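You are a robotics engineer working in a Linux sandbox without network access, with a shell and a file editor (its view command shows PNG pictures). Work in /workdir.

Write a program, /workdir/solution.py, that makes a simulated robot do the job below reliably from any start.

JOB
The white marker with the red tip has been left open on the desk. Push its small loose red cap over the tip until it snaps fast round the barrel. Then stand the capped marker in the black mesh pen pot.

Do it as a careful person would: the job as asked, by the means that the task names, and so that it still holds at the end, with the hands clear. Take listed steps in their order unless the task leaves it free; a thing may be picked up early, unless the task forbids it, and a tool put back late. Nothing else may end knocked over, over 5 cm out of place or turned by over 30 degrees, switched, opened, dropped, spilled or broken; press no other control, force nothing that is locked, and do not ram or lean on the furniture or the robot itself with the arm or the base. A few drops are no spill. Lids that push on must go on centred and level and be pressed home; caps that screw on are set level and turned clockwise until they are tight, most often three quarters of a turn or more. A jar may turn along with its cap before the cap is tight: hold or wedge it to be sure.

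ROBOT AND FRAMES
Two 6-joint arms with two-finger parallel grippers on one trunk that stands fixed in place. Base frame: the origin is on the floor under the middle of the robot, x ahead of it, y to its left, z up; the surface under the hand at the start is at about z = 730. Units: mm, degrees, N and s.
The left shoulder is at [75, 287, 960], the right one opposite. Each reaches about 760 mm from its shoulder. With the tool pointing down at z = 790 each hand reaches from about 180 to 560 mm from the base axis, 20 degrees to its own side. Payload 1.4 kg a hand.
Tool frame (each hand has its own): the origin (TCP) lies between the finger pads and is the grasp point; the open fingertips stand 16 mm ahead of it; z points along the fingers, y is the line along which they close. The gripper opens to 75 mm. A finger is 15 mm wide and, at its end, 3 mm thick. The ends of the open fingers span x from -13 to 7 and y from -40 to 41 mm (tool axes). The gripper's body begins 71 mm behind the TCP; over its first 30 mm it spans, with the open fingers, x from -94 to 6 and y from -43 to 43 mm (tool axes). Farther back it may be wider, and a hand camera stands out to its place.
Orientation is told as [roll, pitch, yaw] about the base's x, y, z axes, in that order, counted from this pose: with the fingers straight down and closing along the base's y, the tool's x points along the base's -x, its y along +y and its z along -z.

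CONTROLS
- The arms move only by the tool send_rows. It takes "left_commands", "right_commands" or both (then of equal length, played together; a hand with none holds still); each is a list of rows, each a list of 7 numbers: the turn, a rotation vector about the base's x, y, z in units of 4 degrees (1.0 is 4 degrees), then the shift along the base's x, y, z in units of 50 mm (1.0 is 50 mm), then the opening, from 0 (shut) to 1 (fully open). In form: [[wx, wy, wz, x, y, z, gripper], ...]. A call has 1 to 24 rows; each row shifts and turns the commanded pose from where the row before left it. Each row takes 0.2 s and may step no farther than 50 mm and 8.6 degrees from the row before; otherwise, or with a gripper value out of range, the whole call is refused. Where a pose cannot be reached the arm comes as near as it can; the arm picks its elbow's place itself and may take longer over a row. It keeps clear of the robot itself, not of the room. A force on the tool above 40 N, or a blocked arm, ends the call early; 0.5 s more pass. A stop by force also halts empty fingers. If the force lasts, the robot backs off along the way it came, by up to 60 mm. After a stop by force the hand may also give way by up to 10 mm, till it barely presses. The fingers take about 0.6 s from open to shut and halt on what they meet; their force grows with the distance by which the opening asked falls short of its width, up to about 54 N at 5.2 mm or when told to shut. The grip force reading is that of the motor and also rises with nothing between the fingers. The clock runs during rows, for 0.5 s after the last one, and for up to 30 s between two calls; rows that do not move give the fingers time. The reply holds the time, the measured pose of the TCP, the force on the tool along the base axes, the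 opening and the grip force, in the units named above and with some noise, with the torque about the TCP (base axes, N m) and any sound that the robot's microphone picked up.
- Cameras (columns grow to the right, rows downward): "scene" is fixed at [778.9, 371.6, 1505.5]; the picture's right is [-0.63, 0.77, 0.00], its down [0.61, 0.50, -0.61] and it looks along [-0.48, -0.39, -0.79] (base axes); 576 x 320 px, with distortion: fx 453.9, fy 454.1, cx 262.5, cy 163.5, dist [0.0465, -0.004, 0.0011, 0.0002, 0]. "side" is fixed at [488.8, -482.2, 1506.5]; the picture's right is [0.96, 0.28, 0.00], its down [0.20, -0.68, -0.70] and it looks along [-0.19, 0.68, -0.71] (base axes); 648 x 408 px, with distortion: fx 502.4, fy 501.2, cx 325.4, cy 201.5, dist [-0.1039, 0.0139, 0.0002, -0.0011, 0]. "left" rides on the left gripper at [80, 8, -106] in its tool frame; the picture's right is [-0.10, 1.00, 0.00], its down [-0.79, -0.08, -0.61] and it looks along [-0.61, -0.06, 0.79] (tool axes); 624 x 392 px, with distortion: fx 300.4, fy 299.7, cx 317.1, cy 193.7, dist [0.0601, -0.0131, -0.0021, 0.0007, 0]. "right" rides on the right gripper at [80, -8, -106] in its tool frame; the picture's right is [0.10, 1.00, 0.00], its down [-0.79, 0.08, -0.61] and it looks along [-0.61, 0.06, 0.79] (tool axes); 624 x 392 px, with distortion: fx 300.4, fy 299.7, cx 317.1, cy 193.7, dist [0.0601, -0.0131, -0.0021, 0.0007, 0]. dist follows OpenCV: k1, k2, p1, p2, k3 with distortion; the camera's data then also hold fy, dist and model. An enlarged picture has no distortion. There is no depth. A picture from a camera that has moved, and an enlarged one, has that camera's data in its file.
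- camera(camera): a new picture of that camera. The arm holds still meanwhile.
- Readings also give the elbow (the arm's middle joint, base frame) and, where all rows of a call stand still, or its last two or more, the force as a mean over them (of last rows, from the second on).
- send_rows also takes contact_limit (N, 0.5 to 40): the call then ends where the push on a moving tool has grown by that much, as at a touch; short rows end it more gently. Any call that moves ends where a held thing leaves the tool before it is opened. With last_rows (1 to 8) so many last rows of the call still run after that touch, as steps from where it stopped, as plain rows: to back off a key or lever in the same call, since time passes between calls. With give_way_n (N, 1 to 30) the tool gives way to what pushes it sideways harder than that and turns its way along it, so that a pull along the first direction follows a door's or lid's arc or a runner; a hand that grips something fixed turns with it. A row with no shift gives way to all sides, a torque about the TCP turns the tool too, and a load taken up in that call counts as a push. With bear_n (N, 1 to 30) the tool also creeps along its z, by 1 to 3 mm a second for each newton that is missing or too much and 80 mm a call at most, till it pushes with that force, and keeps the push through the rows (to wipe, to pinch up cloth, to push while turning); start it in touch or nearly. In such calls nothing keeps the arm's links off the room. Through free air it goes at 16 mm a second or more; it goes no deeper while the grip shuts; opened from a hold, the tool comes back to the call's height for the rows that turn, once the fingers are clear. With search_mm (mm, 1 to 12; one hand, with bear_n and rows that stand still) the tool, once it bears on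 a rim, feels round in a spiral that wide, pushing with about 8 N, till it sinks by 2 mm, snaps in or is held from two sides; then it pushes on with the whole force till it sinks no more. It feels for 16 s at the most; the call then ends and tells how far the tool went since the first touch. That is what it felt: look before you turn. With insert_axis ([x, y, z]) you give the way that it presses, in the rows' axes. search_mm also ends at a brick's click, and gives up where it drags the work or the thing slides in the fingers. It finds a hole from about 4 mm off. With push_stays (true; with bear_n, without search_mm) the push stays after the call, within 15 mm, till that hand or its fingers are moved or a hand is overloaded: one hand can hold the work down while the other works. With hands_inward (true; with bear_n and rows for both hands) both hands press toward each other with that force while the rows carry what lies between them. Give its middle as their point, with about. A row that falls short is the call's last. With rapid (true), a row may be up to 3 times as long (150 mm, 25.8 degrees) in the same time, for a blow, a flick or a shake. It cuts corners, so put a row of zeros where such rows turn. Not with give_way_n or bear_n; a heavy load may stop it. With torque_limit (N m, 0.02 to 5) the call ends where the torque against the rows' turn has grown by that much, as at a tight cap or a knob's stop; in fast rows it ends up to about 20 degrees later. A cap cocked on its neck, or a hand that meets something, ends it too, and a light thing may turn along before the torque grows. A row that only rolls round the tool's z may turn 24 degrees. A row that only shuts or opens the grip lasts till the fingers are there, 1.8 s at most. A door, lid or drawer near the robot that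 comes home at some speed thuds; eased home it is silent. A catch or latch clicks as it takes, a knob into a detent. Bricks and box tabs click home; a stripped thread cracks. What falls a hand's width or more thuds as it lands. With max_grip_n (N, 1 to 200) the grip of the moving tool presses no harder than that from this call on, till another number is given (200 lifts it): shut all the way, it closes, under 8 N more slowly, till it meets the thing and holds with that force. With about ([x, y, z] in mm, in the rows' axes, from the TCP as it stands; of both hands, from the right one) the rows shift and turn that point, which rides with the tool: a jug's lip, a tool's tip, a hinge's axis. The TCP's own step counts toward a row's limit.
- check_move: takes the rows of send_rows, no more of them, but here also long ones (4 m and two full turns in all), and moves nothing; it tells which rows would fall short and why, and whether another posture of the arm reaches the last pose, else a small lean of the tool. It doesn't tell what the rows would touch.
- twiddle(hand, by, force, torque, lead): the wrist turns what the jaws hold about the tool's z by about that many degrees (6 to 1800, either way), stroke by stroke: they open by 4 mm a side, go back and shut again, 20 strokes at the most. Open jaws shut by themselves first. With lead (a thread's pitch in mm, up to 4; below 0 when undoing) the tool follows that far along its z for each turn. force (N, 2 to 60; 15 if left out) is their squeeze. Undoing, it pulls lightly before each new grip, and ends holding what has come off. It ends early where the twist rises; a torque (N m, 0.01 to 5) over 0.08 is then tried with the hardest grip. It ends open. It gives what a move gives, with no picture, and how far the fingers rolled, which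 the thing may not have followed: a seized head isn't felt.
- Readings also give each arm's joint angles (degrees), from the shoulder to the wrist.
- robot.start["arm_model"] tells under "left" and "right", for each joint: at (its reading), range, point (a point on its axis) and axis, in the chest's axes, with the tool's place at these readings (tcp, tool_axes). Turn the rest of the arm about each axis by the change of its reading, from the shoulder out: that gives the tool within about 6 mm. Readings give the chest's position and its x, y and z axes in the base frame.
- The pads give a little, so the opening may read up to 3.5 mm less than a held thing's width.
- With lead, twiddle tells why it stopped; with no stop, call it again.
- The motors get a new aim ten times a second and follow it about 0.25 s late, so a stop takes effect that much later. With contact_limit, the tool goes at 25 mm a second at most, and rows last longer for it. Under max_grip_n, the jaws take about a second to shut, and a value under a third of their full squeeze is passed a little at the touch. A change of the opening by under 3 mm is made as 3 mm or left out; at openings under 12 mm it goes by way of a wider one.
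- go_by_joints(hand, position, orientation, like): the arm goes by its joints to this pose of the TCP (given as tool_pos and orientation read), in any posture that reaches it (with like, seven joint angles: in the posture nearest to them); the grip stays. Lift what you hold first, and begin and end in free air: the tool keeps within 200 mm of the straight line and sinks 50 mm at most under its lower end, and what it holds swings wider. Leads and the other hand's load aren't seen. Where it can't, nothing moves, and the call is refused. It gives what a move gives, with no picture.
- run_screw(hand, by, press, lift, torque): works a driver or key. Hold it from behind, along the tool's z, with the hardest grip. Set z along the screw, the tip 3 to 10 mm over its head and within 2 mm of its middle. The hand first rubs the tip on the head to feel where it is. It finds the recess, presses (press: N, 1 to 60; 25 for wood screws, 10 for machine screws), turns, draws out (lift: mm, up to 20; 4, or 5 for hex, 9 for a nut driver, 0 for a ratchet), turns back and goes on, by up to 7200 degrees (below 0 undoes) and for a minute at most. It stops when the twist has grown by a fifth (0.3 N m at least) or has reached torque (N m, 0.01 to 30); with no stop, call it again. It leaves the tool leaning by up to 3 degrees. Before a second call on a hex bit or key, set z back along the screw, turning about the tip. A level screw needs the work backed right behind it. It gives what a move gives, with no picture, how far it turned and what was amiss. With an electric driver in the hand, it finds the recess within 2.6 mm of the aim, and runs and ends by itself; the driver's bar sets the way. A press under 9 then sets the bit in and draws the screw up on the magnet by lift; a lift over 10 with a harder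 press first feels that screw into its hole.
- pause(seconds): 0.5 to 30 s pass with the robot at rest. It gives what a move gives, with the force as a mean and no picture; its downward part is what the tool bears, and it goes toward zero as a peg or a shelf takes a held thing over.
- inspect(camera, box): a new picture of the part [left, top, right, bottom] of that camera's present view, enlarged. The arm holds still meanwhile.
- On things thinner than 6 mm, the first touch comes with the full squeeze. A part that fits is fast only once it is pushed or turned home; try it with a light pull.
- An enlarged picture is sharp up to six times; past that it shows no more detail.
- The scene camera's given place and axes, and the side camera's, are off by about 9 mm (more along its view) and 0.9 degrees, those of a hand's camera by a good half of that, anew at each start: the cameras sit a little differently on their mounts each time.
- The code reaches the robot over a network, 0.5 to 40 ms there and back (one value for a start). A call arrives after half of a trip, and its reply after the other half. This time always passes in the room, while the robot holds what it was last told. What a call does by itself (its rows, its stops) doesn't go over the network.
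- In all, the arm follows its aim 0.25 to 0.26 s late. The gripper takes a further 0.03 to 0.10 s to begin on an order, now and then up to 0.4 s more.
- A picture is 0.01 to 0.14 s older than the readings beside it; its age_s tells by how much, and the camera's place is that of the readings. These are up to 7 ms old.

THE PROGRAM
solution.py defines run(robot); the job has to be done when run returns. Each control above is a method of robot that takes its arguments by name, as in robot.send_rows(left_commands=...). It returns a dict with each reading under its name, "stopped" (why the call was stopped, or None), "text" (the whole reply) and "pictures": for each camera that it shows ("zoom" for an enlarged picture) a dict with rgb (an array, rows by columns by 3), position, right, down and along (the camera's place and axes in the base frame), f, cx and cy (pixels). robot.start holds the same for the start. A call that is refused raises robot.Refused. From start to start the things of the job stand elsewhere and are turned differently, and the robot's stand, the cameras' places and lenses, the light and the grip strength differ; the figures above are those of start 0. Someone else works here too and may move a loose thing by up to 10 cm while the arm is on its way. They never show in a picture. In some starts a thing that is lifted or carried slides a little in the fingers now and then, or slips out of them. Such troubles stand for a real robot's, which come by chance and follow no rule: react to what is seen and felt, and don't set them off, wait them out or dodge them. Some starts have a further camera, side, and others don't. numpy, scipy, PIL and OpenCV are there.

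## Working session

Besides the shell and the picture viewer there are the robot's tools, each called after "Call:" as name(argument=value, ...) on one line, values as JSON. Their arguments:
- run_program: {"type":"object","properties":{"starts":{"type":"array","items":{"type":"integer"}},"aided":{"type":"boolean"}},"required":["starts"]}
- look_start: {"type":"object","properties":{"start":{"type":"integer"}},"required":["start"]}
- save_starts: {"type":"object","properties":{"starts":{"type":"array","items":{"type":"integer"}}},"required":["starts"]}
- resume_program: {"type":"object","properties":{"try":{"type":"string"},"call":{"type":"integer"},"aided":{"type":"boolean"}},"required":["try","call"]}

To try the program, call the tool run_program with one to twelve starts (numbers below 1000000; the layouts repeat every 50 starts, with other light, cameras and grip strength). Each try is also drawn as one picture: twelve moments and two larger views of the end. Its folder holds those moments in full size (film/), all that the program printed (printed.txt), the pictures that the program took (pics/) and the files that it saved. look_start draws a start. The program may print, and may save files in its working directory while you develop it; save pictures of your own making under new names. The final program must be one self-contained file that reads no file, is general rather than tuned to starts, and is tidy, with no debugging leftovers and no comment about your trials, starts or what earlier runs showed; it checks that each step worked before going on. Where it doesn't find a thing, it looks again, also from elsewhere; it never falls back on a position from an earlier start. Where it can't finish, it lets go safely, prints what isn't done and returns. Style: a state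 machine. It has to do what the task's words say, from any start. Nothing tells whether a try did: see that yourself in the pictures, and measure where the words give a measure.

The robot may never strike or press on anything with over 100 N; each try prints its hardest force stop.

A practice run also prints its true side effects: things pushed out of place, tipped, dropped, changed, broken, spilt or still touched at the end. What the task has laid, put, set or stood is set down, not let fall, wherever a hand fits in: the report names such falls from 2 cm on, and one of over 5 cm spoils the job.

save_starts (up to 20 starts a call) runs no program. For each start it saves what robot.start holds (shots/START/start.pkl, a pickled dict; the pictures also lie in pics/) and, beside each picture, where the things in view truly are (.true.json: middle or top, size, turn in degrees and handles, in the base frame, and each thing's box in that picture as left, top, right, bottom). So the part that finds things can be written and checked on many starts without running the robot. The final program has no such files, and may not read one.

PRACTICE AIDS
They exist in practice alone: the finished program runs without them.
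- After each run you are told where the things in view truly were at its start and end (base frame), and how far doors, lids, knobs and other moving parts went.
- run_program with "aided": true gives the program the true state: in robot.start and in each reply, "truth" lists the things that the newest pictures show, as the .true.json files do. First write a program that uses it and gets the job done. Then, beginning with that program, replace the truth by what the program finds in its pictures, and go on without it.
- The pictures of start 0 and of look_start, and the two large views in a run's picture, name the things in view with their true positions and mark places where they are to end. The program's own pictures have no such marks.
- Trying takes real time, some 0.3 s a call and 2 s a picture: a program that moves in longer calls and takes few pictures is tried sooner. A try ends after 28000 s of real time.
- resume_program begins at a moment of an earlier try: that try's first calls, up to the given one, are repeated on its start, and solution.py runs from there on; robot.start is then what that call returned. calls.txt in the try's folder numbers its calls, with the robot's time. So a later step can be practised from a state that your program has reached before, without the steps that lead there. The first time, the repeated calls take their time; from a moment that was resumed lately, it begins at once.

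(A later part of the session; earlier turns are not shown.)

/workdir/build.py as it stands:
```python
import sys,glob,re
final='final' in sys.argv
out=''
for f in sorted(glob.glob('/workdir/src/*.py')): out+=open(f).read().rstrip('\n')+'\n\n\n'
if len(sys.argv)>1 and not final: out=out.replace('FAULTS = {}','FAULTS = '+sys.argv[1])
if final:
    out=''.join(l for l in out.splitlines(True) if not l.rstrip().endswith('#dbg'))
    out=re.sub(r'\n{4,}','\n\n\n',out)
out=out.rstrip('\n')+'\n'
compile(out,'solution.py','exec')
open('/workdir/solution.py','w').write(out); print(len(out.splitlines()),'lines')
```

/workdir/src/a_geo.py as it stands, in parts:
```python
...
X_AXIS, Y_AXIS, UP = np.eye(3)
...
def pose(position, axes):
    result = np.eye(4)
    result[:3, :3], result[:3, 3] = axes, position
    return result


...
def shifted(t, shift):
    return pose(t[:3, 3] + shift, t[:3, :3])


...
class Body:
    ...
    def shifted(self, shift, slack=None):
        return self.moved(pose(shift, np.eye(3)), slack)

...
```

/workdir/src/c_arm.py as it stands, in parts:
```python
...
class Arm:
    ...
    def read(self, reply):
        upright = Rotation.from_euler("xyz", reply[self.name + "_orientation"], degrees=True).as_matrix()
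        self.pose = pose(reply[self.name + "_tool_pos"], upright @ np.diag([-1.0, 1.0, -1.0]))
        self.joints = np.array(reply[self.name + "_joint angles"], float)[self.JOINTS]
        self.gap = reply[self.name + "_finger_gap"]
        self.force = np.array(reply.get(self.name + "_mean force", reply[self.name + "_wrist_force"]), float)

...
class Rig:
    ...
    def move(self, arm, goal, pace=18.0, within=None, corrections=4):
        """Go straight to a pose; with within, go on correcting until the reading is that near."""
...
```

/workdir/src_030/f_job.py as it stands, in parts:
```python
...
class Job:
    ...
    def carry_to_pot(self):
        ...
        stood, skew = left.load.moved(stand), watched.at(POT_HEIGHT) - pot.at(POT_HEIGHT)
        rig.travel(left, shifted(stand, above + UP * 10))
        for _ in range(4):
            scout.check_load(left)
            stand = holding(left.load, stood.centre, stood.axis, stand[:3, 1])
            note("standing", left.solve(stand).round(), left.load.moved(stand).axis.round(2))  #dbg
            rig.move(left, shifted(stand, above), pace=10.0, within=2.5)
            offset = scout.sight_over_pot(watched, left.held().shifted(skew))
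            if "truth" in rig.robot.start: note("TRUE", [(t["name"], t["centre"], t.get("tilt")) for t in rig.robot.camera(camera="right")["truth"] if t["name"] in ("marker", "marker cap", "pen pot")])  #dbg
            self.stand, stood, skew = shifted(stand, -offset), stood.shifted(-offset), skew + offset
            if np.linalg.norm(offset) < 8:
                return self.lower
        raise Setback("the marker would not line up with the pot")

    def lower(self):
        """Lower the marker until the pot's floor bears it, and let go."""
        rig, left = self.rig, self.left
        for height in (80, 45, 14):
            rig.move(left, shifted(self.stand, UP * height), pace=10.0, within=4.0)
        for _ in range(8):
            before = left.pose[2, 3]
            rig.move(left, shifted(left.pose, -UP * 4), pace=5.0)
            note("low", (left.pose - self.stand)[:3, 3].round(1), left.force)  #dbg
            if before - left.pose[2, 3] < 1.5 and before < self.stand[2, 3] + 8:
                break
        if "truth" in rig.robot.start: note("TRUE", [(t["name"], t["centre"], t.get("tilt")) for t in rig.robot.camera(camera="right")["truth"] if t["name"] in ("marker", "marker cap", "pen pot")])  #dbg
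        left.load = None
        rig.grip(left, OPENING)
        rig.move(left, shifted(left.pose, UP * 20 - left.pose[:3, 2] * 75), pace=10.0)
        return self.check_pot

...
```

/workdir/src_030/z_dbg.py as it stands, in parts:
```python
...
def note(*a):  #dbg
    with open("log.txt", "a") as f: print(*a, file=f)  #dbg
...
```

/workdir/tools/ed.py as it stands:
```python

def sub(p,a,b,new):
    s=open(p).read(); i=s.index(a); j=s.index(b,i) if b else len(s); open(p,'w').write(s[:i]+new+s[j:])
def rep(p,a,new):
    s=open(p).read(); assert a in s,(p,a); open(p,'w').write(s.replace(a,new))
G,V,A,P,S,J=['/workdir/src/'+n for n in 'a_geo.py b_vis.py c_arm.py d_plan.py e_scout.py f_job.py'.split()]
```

View /workdir/viz/m.png

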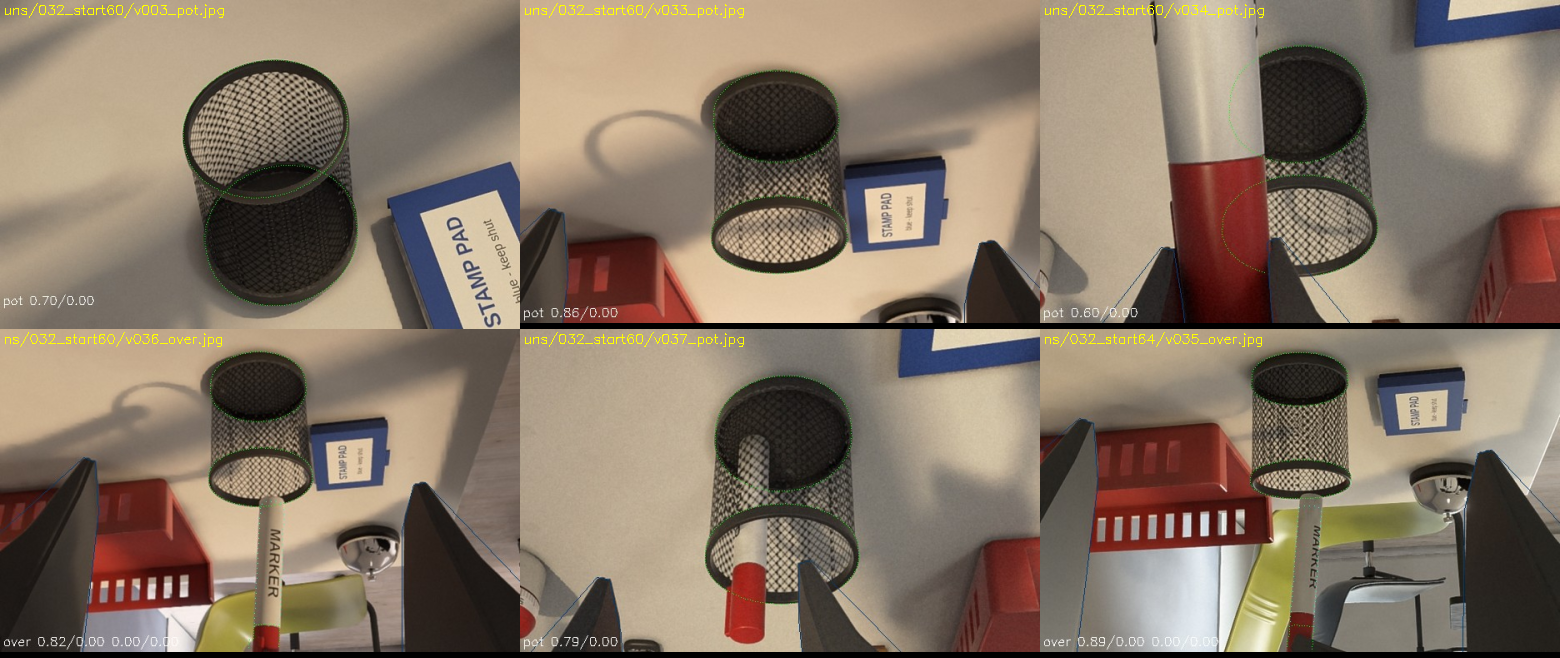

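```bash
cd /workdir && cat src/b_vis.py
```

```text
# ------------------------------------------------------------------ vision

def camera_pose(picture):
    axes = np.column_stack([picture["right"], picture["down"], picture["along"]])
    return pose(picture["position"], Rotation.from_matrix(axes).as_matrix())


def sample(image, pixels):
    return map_coordinates(image, [pixels[..., 1], pixels[..., 0]], order=1, mode="nearest")


def depth_inside(polygon, pixels):
    """How many pixels inside a convex polygon each point lies."""
    edge = np.roll(polygon, -1, 0) - polygon
    normal = np.column_stack([edge[:, 1], -edge[:, 0]])
    normal /= np.linalg.norm(normal, axis=1)[:, None] + 1e-12
    return -(pixels @ normal.T - (polygon * normal).sum(1)).max(1)


class View:
    """A picture, freed of distortion and colour cast, with the pose of its camera."""

    def __init__(self, picture, camera):
        self.picture, self.camera = picture, camera
        self.f = float(picture["f"])
        self.centre = np.array([picture["cx"], picture["cy"]], float)
        self.fingers = []         # outlines of fingers in the picture
        rgb = np.ascontiguousarray(picture["rgb"][..., :3])
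        self.height, self.width = rgb.shape[:2]
        if "dist" in picture:
            plain = np.array([[self.f, 0, self.centre[0]], [0, self.f, self.centre[1]], [0, 0, 1]])
            lens = plain.copy()
            lens[1, 1] = picture.get("fy", self.f)
            maps = cv2.initUndistortRectifyMap(lens, np.asarray(picture["dist"], float), None, plain,
                                               (self.width, self.height), cv2.CV_32FC1)
            rgb = cv2.remap(rgb, *maps, cv2.INTER_CUBIC, borderMode=cv2.BORDER_REPLICATE)
        self.raw = rgb  #dbg
        rgb = cv2.GaussianBlur(rgb.astype(np.float32), (0, 0), 0.7)
        pixels = rgb[::4, ::4].reshape(-1, 3)
        white = np.median(pixels[pixels.sum(1) >= np.median(pixels.sum(1))], 0) + 1
        self.rgb = rgb * (white.mean() / white)
        self.redness = np.log((self.rgb[..., 0] + 8) / (self.rgb[..., 1:].max(2) + 8))
        self.light = np.log(self.rgb.max(2) + 20)

    def seen_from(self, camera):
        """The same picture with another camera pose."""
        view = copy.copy(self)
        view.camera, view.fingers = camera, list(self.fingers)
        return view

    @property
    def eye(self):
        return self.camera[:3, 3]

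    def depth(self, points):
        return (points - self.eye) @ self.camera[:3, 2]

    def pixels(self, points):
        local = (points - self.eye) @ self.camera[:3, :3]
        return local[..., :2] / np.maximum(local[..., 2:], 1.0) * self.f + self.centre

    def ray(self, pixel):
        return unit(self.camera[:3, :3] @ np.append((pixel - self.centre) / self.f, 1.0))

    def shows(self, pixels, border=3):
        u, v = pixels[..., 0], pixels[..., 1]
        return (u > border) & (u < self.width - 1 - border) & (v > border) & (v < self.height - 1 - border)

    def hull(self, points):
        """The points that make up the outline of a convex part, and their pixels."""
        pixels = self.pixels(points)
        order = cv2.convexHull(pixels.astype(np.float32), returnPoints=False)[:, 0]
        return points[order], pixels[order]

    def mask_fingers(self, tool, gap):
        """Leave out what the fingers of a hand may cover."""
        for side in (-1, 1):
            root = [[7, side * gap / 2, -60], [-70, side * gap / 2, -60]]
            self.fingers.append(self.hull(place(tool, np.vstack([finger_outline(gap, side), root])))[1])

    def hidden(self, pixels, margin=3):
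        """Which pixels are off the picture or on fingers."""
        hidden = ~self.shows(pixels)
        for polygon in self.fingers:
            hidden |= depth_inside(polygon, pixels) > -margin
        return hidden

    def motion_terms(self, points, pixels, normals, pivot):
        """How edge points move along their normals per mm of shift and degree of turn."""
        planes = np.column_stack([normals, -((pixels - self.centre) / self.f * normals).sum(1)])
        shift = planes @ self.camera[:3, :3].T * (self.f / self.depth(points))[:, None]
        return np.column_stack([shift, np.radians(np.cross(points - pivot, shift))])


def outline(view, body, others=()):
    """Visible points of a body's outline: places, pixels, outward normals and kinds.

    A kind is 1 where red ends outwards, -1 where it begins, 2 where black ends, else 0.
    """
    hulls = [view.hull(place(body.pose, points)) + (colour,) for points, colour in body.shape.parts]
    barrel_in_front = (view.eye - body.pose[:3, 3]) @ body.axis < 0
    covers = [view.hull(place(o.pose, p))[1] for o in others for p, c in o.shape.parts if c == RED]
    found = []
    for corners, polygon, colour in hulls:
        edge = np.roll(polygon, -1, 0) - polygon
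        length = np.linalg.norm(edge, axis=1) + 1e-9
        run = np.append(0, np.cumsum(length))
        step = max(run[-1] / 400, 6.0 if colour == WHITE else 3.0)
        along = np.arange(step / 2, run[-1], step)
        k = np.searchsorted(run, along) - 1
        after = (k + 1) % len(polygon)
        share = (along - run[k]) / length[k]
        depth = view.depth(corners)
        true_share = share * depth[k] / (share * depth[k] + (1 - share) * depth[after])
        points = corners[k] + (corners[after] - corners[k]) * true_share[:, None]
        pixels = polygon[k] + edge[k] * share[:, None]
        normals = np.column_stack([edge[k, 1], -edge[k, 0]]) / length[k, None]
        kinds = np.full(len(k), {RED: 1, WHITE: 0, BLACK: 2}[colour])
        keep = ~view.hidden(pixels)
        for _, other, other_colour in hulls:
            if other is polygon or colour == BLACK or (colour, other_colour, barrel_in_front) == (RED, WHITE, False):
                continue
            inside = depth_inside(other, pixels) > -0.5
            if (colour, other_colour, barrel_in_front) == (WHITE, RED, True):
                kinds[inside] = -1
            else:
                keep &= ~inside
        for cover in covers:
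            keep &= depth_inside(cover, pixels) < -3
        found.append((points[keep], pixels[keep], normals[keep], kinds[keep]))
    return [np.concatenate(column) for column in zip(*found)]


def find_edges(view, pixels, normals, kinds, reach):
    """Offset along each normal, and strength, of the best edge of the wanted kind."""
    steps = np.arange(-reach - 1.5, reach + 1.6, 0.5)
    probe = pixels[:, None] + normals[:, None] * steps[None, :, None]
    redness = np.clip(sample(view.redness, probe), 0, 0.55)
    rgb = np.stack([sample(view.rgb[..., c], probe) for c in range(3)], -1)
    light = sample(view.light, probe)
    change = np.linalg.norm(rgb[:, 4:-2] - rgb[:, 2:-4], axis=2) / (rgb.mean(2)[:, 3:-3] + 40)
    kinds, steps = kinds[:, None], steps[3:-3]
    fall = np.where(kinds == 2, 0.5 * (light[:, 6:] - light[:, :-6]), (redness[:, :-6] - redness[:, 6:]) * kinds)
    score = np.where(kinds == 0, 0.5 * np.minimum(change, 0.3) + 0.02 * change,
                     np.sqrt(np.maximum(fall, 0) * change))
    best = np.argmax(score * (1 - 0.3 * (steps / reach) ** 2), 1)
    rows = np.arange(len(best))
    weight = np.maximum(change - 0.6 * change[rows, best][:, None], 0)
    weight *= np.abs(steps - steps[best][:, None]) <= 1.5
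    return weight @ steps / (weight.sum(1) + 1e-9), score[rows, best]


def robust_step(terms, offsets, weights, slack, pull, reach):
    """Least-squares motion onto the edges, with outliers damped and a pull towards the prior."""
    prior = np.diag(4.0 / slack ** 2)
    step = np.zeros(len(slack))
    for sweep in range(6):
        scale = max(0.4, reach / (2 + sweep))
        weighted = terms.T * (weights / (1 + ((offsets - terms @ step) / scale) ** 2))
        step = np.linalg.solve(weighted @ terms + prior, weighted @ offsets + prior @ pull)
    return step


def track(views, bodies, reaches=(20, 14, 10, 8, 6, 4, 3, 2, 2)):
    """Move the bodies onto their edges in the views; any view but the first may move as well."""
    pivot = bodies[0].middle
    slack = np.repeat(np.ravel([b.slack for b in bodies] + [(8.0, 3.0)] * (len(views) - 1)), 3)
    total = np.zeros(len(slack))
    for reach in reaches:
        columns = []
        for (v, view), (b, body) in itertools.product(enumerate(views), enumerate(bodies)):
            points, pixels, normals, kinds = outline(view, body, [o for o in bodies if o is not body])
            offsets, strength = find_edges(view, pixels, normals, kinds, reach)
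            terms = np.zeros((len(points), len(slack)))
            terms[:, 6 * b:6 * b + 6] = view.motion_terms(points, pixels, normals, body.middle)
            if v:
                first = 6 * (len(bodies) + v - 1)
                terms[:, first:first + 6] = -view.motion_terms(points, pixels, normals, pivot)
            columns.append((terms, offsets, strength, kinds, np.full(len(points), v), np.full(len(points), b)))
        terms, offsets, strength, kinds, in_view, of_body = (np.concatenate(c) for c in zip(*columns))
        weights = np.clip((strength - 0.015) / 0.04, 0, 1) * np.where(kinds == 0, 0.4 * (reach <= 4), 1)
        step = robust_step(terms, offsets, weights, slack, -total, reach)
        total += step
        for body, part in zip(bodies, step.reshape(-1, 6)):
            body.pose = swing(body.middle, turn(part[3:]), part[:3]) @ body.pose
        for view, part in zip(views[1:], step.reshape(-1, 6)[len(bodies):]):
            view.camera = swing(pivot, turn(part[3:]), part[:3]) @ view.camera
    on_edge = (np.abs(offsets - terms @ step) < 1.0) & (strength > np.where(kinds == 0, 0.025, 0.04))

    def share(chosen):
        return on_edge[chosen].sum() / max(chosen.sum(), 24)

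    for b, body in enumerate(bodies):
        body.fit = min(share((of_body == b) & (in_view == v) & (kinds != 0)) for v in range(len(views)))
        body.barrel_fit = share((of_body == b) & (kinds == 0))


def slide(view, body, reach):
    """Swing a body about the camera, by up to reach mm, onto the best red patch; gives the match."""
    size = view.f / max(view.depth(body.middle), 50.0)
    scale = min(1.0, 1.6 / size)
    polygons = [view.hull(place(body.pose, p))[1] * scale for p, c in body.shape.parts if c == RED]
    low, high = np.floor(np.vstack(polygons).min(0)) - 5, np.ceil(np.vstack(polygons).max(0)) + 5
    room = int(reach * size * scale) + 1
    if (high - low).max() > 400:
        return -1.0
    inside = np.zeros((high - low).astype(int)[::-1], np.uint8)
    for polygon in polygons:
        cv2.fillConvexPoly(inside, np.rint((polygon - low) * 16).astype(np.int32), 1, shift=4)
    around = cv2.dilate(inside, np.ones((7, 7))) - inside
    kernel = (inside / inside.sum() - around / around.sum()).astype(np.float32)
    red = cv2.GaussianBlur(np.clip(view.redness / 0.4, 0, 1), (0, 0), 0.4 / scale)
    window = cv2.warpAffine(red, np.array([[scale, 0, room - low[0]], [0, scale, room - low[1]]]),
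                            (kernel.shape[1] + 2 * room, kernel.shape[0] + 2 * room))
    match = cv2.matchTemplate(window, kernel, cv2.TM_CCORR)
    match -= 0.05 * (np.hypot(*(np.indices(match.shape) - room)) / room) ** 2
    _, score, _, best = cv2.minMaxLoc(match)
    pixel = view.pixels(body.middle)
    rotation = np.cross(view.ray(pixel), view.ray(pixel + (np.array(best) - room) / scale))
    body.pose = swing(view.eye, turn(np.degrees(rotation))) @ body.pose
    return score


def with_best_clip(view, body):
    """The cap turned about its axis so that the clip suits the picture best, and no farther than that."""
    def score(candidate):
        _, pixels, normals, kinds = outline(view, candidate)
        offsets, strength = find_edges(view, pixels, normals, kinds, 3)
        good = (strength > 0.04) & (np.abs(offsets) < 1.5)
        return (np.where(good, 0.3, -1.0) * (kinds != 0)).sum()

    turned = {a: body.rolled(a) for a in range(-180, 180, 10)}
    return turned[max(turned, key=lambda a: score(turned[a]) - abs(a) / 60)]


def settle_on(view, body):
    """Fit a roughly placed body to one view; a cap's clip may be on any side of it."""
    if body.shape is MARKER:
        track([view], [body])
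        return body
    turned = {a: body.rolled(a) for a in range(-180, 180, 45)}
    for candidate in turned.values():
        track([view], [candidate], (12, 10, 8, 6, 4, 3, 2))
    body = with_best_clip(view, turned[max(turned, key=lambda a: turned[a].fit - abs(a) / 4000)])
    track([view], [body], (6, 4, 3, 2, 2))
    return body


def settle_pot(view, pot):
    """Fit a roughly placed pot to one view, trying several distances from the camera."""
    candidates = []
    for errors in ((0, -25, 25, -50, 50), (-15, -30, 15)):
        rim = pot.at(POT_HEIGHT)
        for error in errors:
            foot = rim + unit(rim - view.eye) * error - UP * POT_HEIGHT
            candidates.append(Body(POT, pose(foot, np.eye(3)), pot.slack))
            track([view], candidates[-1:], (45, 35, 25, 18, 12, 8, 6))
            track([view], candidates[-1:], (12, 8, 6, 4, 3, 2, 2))
        pot = max(candidates, key=lambda candidate: candidate.fit)
    return pot


def settle_held(view, held, tool):
    """Fit a held body to its hand's view; it may have slid, or swivelled about the pads."""
    still = held.shifted(0.0)
    track([view], [still], (6, 4, 3, 2, 2))
    if still.fit > 0.85:
        return still
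    fitted = {angle: held.moved(swing(place(tool, PAD), turn(tool[:3, 1] * angle)), (5.0, 6.0))
              for angle in range(-84, 85, 12)}
    for body in fitted.values():
        slide(view, body, 14)
        track([view], [body], (12, 10, 8, 6, 4, 3, 2, 2))
    moved = settle_on(view, fitted[max(fitted, key=lambda angle: fitted[angle].merit - abs(angle) / 400)])
    return moved if moved.fit > still.fit + 0.12 else still


def barrel_match(view, marker):
    """How well a view shows a plain strip between two edges where a marker's barrel would be."""
    side = unit(np.cross(marker.axis, marker.centre - view.eye))
    lanes = np.outer([-RADIUS - 1.5, -RADIUS + 1.5, RADIUS - 1.5, RADIUS + 1.5], side)
    pixels = view.pixels(np.linspace(marker.at(-82), marker.at(-12), 24)[:, None] + lanes)
    colour = np.log(np.stack([sample(view.rgb[..., c], pixels) for c in range(3)], -1) + 20)
    inner, outer = colour[:, 1:3], colour[:, ::3]
    edged = np.clip(np.linalg.norm(outer - inner, axis=2) / 0.2, 0, 1)
    plain = np.clip(1.3 - np.linalg.norm(inner - np.median(inner, 0), axis=2) / 0.3, 0, 1)
    return math.sqrt((edged * plain * (sample(view.redness, pixels[:, 1:3]) < 0.25)).mean(0).prod())


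def red_spots(view):
    """Places on the desk where the view shows a red patch about as big as the cap or the tip."""
    count, labels, stats, centres = cv2.connectedComponentsWithStats((view.redness > 0.25).astype(np.uint8))
    spots = []
    for k in range(1, count):
        ray = view.ray(centres[k])
        if stats[k, 4] < 8 or ray[2] > -0.3 or view.redness[labels == k].max() < 0.45:
            continue
        spot = view.eye + ray * (DESK + 14 - view.eye[2]) / ray[2]
        size = view.depth(spot) / view.f
        within = all(low < c < high for c, (low, high) in zip(spot, WORK_AREA))
        if within and 50 < stats[k, 4] * size ** 2 < 2000 and stats[k, 2:4].max() * size < 85:
            spots.append(spot)
    return spots


def pot_spots(view, level):
    """Places at a level where the view shows a thin dark ring over a dark disc, as (match, foot)."""
    cell = 2.5
    grid = np.stack(np.meshgrid(*(np.arange(*span, cell) for span in WORK_AREA), indexing="ij"), -1)

    def layer(height):
        points = np.dstack([grid, np.full(grid.shape[:2], level + height)]).reshape(-1, 3)
        pixels = view.pixels(points)
        light = np.where(view.hidden(pixels, 0), np.nan, sample(view.light, pixels))
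        return np.pad(light.reshape(grid.shape[:2]), 24, constant_values=np.nan)

    def ring(light, radius, azimuth):
        i, j = np.rint(heading(azimuth)[:2] * radius / cell).astype(int) + 24
        return light[i:i + grid.shape[0], j:j + grid.shape[1]]

    rim, foot = layer(POT_HEIGHT - 2), layer(3)
    match = np.zeros(grid.shape[:2])
    for a in range(0, 360, 10):
        line = np.minimum(ring(rim, 37.5, a), ring(rim, 40, a))
        thin = np.minimum(ring(rim, 47, a), ring(rim, 30, a)) - line
        match += np.nan_to_num(np.clip(thin / 0.15, -0.3, 1), nan=0.1) / 54
        solid = ring(foot, 52, a) - np.maximum(ring(foot, 28, a), ring(foot, 10, a))
        match += np.nan_to_num(np.clip(solid / 0.3, -1, 1), nan=0.3) / 108
    peaks = np.argwhere((match == cv2.dilate(match, np.ones((31, 31)))) & (match > 0.35))
    return [(match[i, j], np.append(grid[i, j], level)) for i, j in peaks]


def resting_ways(shape, spot):
    """The ways in which a shape can rest on the desk at a spot."""
    ways = [(frame(heading(a), UP), RADIUS) for a in range(0, 180 if shape is CAP else 360, 12)]
    if shape is CAP:
        ways += [(turn(UP * a), CAP_LENGTH / 2) for a in range(0, 360, 90)]
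    return [(Body(shape, pose(spot - axes @ shape.middle, axes), (15.0, 3.0)), DESK + height)
            for axes, height in ways]


def guesses(view, shape, spot, reach):
    """Resting poses of a shape near a spot, as (match, body), the best first."""
    found = []
    for body, height in resting_ways(shape, spot):
        ray = body.middle - view.eye
        body.pose = shifted(body.pose, ray * (height - body.middle[2]) / ray[2])
        found.append((slide(view, body, reach), body))
    return sorted(found, key=lambda entry: -entry[0])


def right_way_round(view, cap):
    """The cap, turned end for end unless the end that faces the camera looks the part: a mouth is dark within."""
    ray = unit(view.eye - cap.middle)
    closed, wide = ray @ cap.axis > 0, unit(np.cross(ray, cap.axis))
    spokes = np.array([turn(cap.axis * (a + half)) @ wide for a in range(-30, 31, 15) for half in (0, 180)])
    red = np.log(view.rgb[..., 0] + 10)
    wall, within = (sample(red, view.pixels(cap.at(CAP_LENGTH * closed) + spokes * r)) for r in (8.0, 5.0))
    hollow = np.median(wall - within) > 0.2
    note("hollow", round(ray @ cap.axis, 2), round(np.median(wall - within), 2))  #dbg
    return cap.moved(swing(cap.middle, turn(cap.pose[:3, 0] * 180))) if hollow == closed else cap


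def recognise(view, shape, spot, reach=20.0):
    """The shape resting near the spot in an enlarged view, or None."""
    ranked = [body for match, body in guesses(view, shape, spot, reach) if match > 0.3]
    tried = []
    for body in ranked:
        if len(tried) < 4 and all(angle_between(body.axis, other.axis) > 20 for other in tried):
            tried.append(body)
    fitted = [(guess.shifted(0.0), settle_on(view, guess)) for guess in tried]
    fitted = [body for guess, body in fitted
              if abs(angle_between(body.axis, UP) - angle_between(guess.axis, UP)) < 12
              and abs(view.depth(body.middle) / view.depth(guess.middle) - 1) < 0.18]
    best = max(fitted, key=lambda body: body.merit, default=None)
    note("recognise", shape.name, spot.round(), [f"{b.fit:.2f}/{b.barrel_fit:.2f}" for b in fitted], best and best.axis.round(2))  #dbg
    if best is None or best.fit <= 0.65:
        return None
    return right_way_round(view, best) if shape is CAP else best


def camera_in_hand(view, gap):
    """The pose of a hand's camera in its tool frame, found from the open fingers, and the fit.

    The view's own camera pose is the nominal one, in the tool frame.
    """
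    points, tangents = [], []
    for side in (-1, 1):
        corners = finger_outline(gap, side)
        for a, b, count in zip(corners, corners[1:], (14, 10, 4, 4, 14)):
            points.append(a + (b - a) * np.linspace(0.15, 0.85, count)[:, None])
            tangents.append(np.tile(unit(b - a) * side, (count, 1)))
    points = np.vstack(points)
    along = view.pixels(points + 0.1 * np.vstack(tangents)) - view.pixels(points)
    normals = np.column_stack([-along[:, 1], along[:, 0]]) / np.linalg.norm(along, axis=1)[:, None]

    down, right = np.gradient(cv2.GaussianBlur(view.light, (0, 0), 1.5))
    shifts = np.array(list(itertools.product(range(-13, 14), range(-13, 14), range(-24, 25, 2))), float)
    shifts = shifts @ view.camera[:3, :3].T
    pixels = np.rint(view.pixels(points + shifts[:, None])).astype(int)
    u, v = pixels[..., 0].clip(0, view.width - 1), pixels[..., 1].clip(0, view.height - 1)
    rise = right[v, u] * normals[:, 0] + down[v, u] * normals[:, 1]
    match = np.sqrt(np.clip(np.maximum(rise, -0.3 * rise), 0, 0.15)).mean(1)
    view.camera = shifted(view.camera, -shifts[match.argmax()])

    slack, total = np.array([30.0] * 3 + [1.5] * 3), np.zeros(6)
    for reach in (4, 3, 2, 2):
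        pixels = view.pixels(points)
        offsets, strength = find_edges(view, pixels, normals, np.full(len(points), 2), reach)
        terms = -view.motion_terms(points, pixels, normals, view.eye)
        step = robust_step(terms, offsets, np.clip(strength / 0.05, 0, 1), slack, -total, reach)
        total += step
        view.camera = swing(view.eye, turn(step[3:]), step[:3]) @ view.camera
    return view.camera, float(np.mean((np.abs(offsets - terms @ step) < 0.7) & (strength > 0.02)))
```

```bash
cd /workdir && sed -n '/== take_capped/,$p' runs/032_start64/log.txt | cut -c1-220; cat tools/rep.py
```

```text
== take_capped 116.3
grip 1.0 (array([ 0.87,  0.5 , -0.  ]), -20)
sight capped marker 0.94 0.7 moved [-6.3 -6.7 -9.2] 1.8 in tool [-31.5   4.4 141.5] [-0.93 -0.03 -0.36]
sight capped marker 0.9 0.64 moved [1.4 1.4 1.4] 0.4 in tool [ 0.9 -5.2 83.7] [-0.93  0.   -0.36]
sight capped marker 0.99 0.18 moved [ 2.8  3.4 -0.6] 2.7 in tool [20.4 -0.3 37.6] [-0.92  0.01 -0.38]
sight capped marker 0.98 0.25 moved [-0.2  0.1 -1.1] 1.6 in tool [20.6 -0.4 23.9] [-0.93  0.01 -0.37]
gap 18.9 59.9 miss [-0.9 -0.   1.1] 0.4 F [-0.01 -0.41  1.37]
== choose 151.6
== carry_to_pot 151.6
held capped marker 0.98 0.5 moved [ 1.8 -0.7 -2.5] 3.5 in tool [23.8 -0.8 16. ] [-0.96  0.01 -0.29]
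pot right 0.91 [475. 188. 730.] 0.86 [472. 177. 736.] [-0.   -0.03  1.  ]
pot left 0.99 [452. 165. 730.] 0.87 [457. 162. 726.] [0.   0.06 1.  ]
held capped marker 0.98 0.54 moved [-0.1  0.   0.3] 0.1 in tool [23.7 -0.9 16.3] [-0.96  0.01 -0.29]
standing [ 19.  19. 150. -57.  90.  -0.] [ 0.08 -0.03  1.  ]
still 0.89 0.86 [0.2 0.9 0.2]
over 0.72 5 0.0 [-4.9  1.   0. ]
TRUE [('marker', [461.0, 169.0, 903.0], 6), ('pen pot', [465.0, 176.0, 779.0], 0), ('marker cap', [466.0, 166.0, 954.0], 6)]
== lower 170.5
low [ 0.9 -0.2  9.6] [ 0.1 -0.6  2.1]
low [ 2.6 -0.8  8.8] [-0.3  0.9  3.4]
low [ 4.5 -1.2  8.7] [-0.3  0.7  3.1]
low [ 6.5 -1.6  8.4] [ 0.3 -1.   4.3]
low [ 8.3 -2.2  8. ] [-0.5 -0.1  4.4]
low [10.3 -2.7  7.5] [-0.8  0.5  6.1]
low [11.5 -3.6  7.5] [-1.2  0.1  4.5]
TRUE [('marker', [483.0, 162.0, 798.0], 2), ('pen pot', [465.0, 176.0, 779.0], 0), ('marker cap', [484.0, 161.0, 849.0], 2)]
== check_pot 186.5
pot left 0.91 [452. 165. 730.] 0.81 [456. 160. 727.] [0.   0.06 1.  ]
in pot left 0.92 [ 20. -12. 117.] 3
import sys,glob,os,re
ds=sorted(glob.glob('/workdir/runs/*'),key=lambda d:(d.split('/')[-1][:3],int(d.split('start')[-1])))[-int(sys.argv[1]):]
for d in ds:
    L=open(d+'/log.txt').read().splitlines() if os.path.exists(d+'/log.txt') else []
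    P=open(d+'/printed.txt').read().strip().splitlines()
    f=[float(re.search(r'sight \D+ ([\d.]+)',l).group(1)) for l in L if l.startswith('sight')]
    sn=[l.split()[1] for l in L if l.startswith('ramp') and 'snap' in l][:1]
    jf=[max(eval(l[l.rindex('['):])) for l in L if l.startswith('joint')]
    pf=[l.split(']')[1].split()[0] for l in L if l.startswith('pot')]
    T=[]
    for l in L:
        if l.startswith('TRUE'):
            t={n:c for n,c,_ in eval(l[5:])}
            if 'marker' in t and 'pen pot' in t: T.append([round(a-b) for a,b in zip(t['marker'],t['pen pot'])])
    print(os.path.basename(d),'|',P[-1][:150].replace(': the capped marker stands in the pot.','') if P else '','| sight',sorted(f)[:2],'joint',jf,'snap',*sn,'pot',*pf,T or '','over',*[l.split()[1]+'/'+l.split()[2] for l in L if l.startswith('over')],'|',' ; '.join(l[7:] for l in L if l.startswith('in pot')))
    st=''
    for l in L:
        if l.startswith('=='): st=l.split()[1]
        if l.startswith(('SETBACK','STOP','MISSES','FAULT','SHORT')) or (l.startswith('held') and (float(re.search(r'\] ([\d.]+) in',l).group(1))>7 or float(re.search(r'held \D+ ([\d.]+)',l).group(1))<0.65)) or (l.startswith('TEXT') and l!="TEXT ['heard: snap']"): print('    ',st,l[:170])
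```

```bash
cd /workdir && cat > /tmp/e.py <<'EOF'
exec(open('/workdir/tools/ed.py').read())
sub(J,'''        for _ in range(8):
            before = left.pose[2, 3]''','''        if "truth" in rig.robot.start: note("TRUE", [(t["name"], t["centre"], t.get("tilt")) for t in rig.robot.camera(camera="right")["truth"] if t["name"] in ("marker", "marker cap", "pen pot")])  #dbg
        left.load = None''','''        stalls = 0
        for _ in range(9):
            before = left.pose[2, 3]
            rig.move(left, shifted(left.pose, -UP * 4), pace=5.0)
            note("low", (left.pose - self.stand)[:3, 3].round(1), left.force)  #dbg
            stalls = stalls + 1 if before - left.pose[2, 3] < 1.5 else 0
            if stalls == 2:
                break
''')
EOF
python3 /tmp/e.py && python3 build.py && grep -h -A9 "== lower" runs/03[02]*/log.txt | grep "^low\|lower" | awk '/lower/{printf "\n"; next}{gsub(/[\[\]]/," "); printf "%s ", $4}'
```

```text
1703 lines

9.9 5.8 0.7 -1.4 -2.1 
8.2 3.8 0.5 -1.8 -2.4 
11.3 7.7 3.2 2.9 
7.6 5. -0.6 -1.4 
10.9 5.7 0.8 -1.1 -4.8 -7.9 -8.1 
9.9 8. 7.3 7.3 
11.1 7.6 6.4 
11. 6.1 4.4 3.9 
9.2 5.4 3.5 3.3 
7.2 2.9 -0.1 -1.1 
10.4 5.6 1.5 -2.2 -3.8 -3.9 
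10.9 5.5 1.1 1.1 
8.6 2.6 -1.7 -2.2 
6.7 5.9 
9.6 8.8 8.7 8.4 8. 7.5 7.5 
10. 7.2 6.9 
9.3 5.9 1.6 -1.8 -2.2 
9.6 7. 6.5 
8.8 5. 2.2 2. 
```

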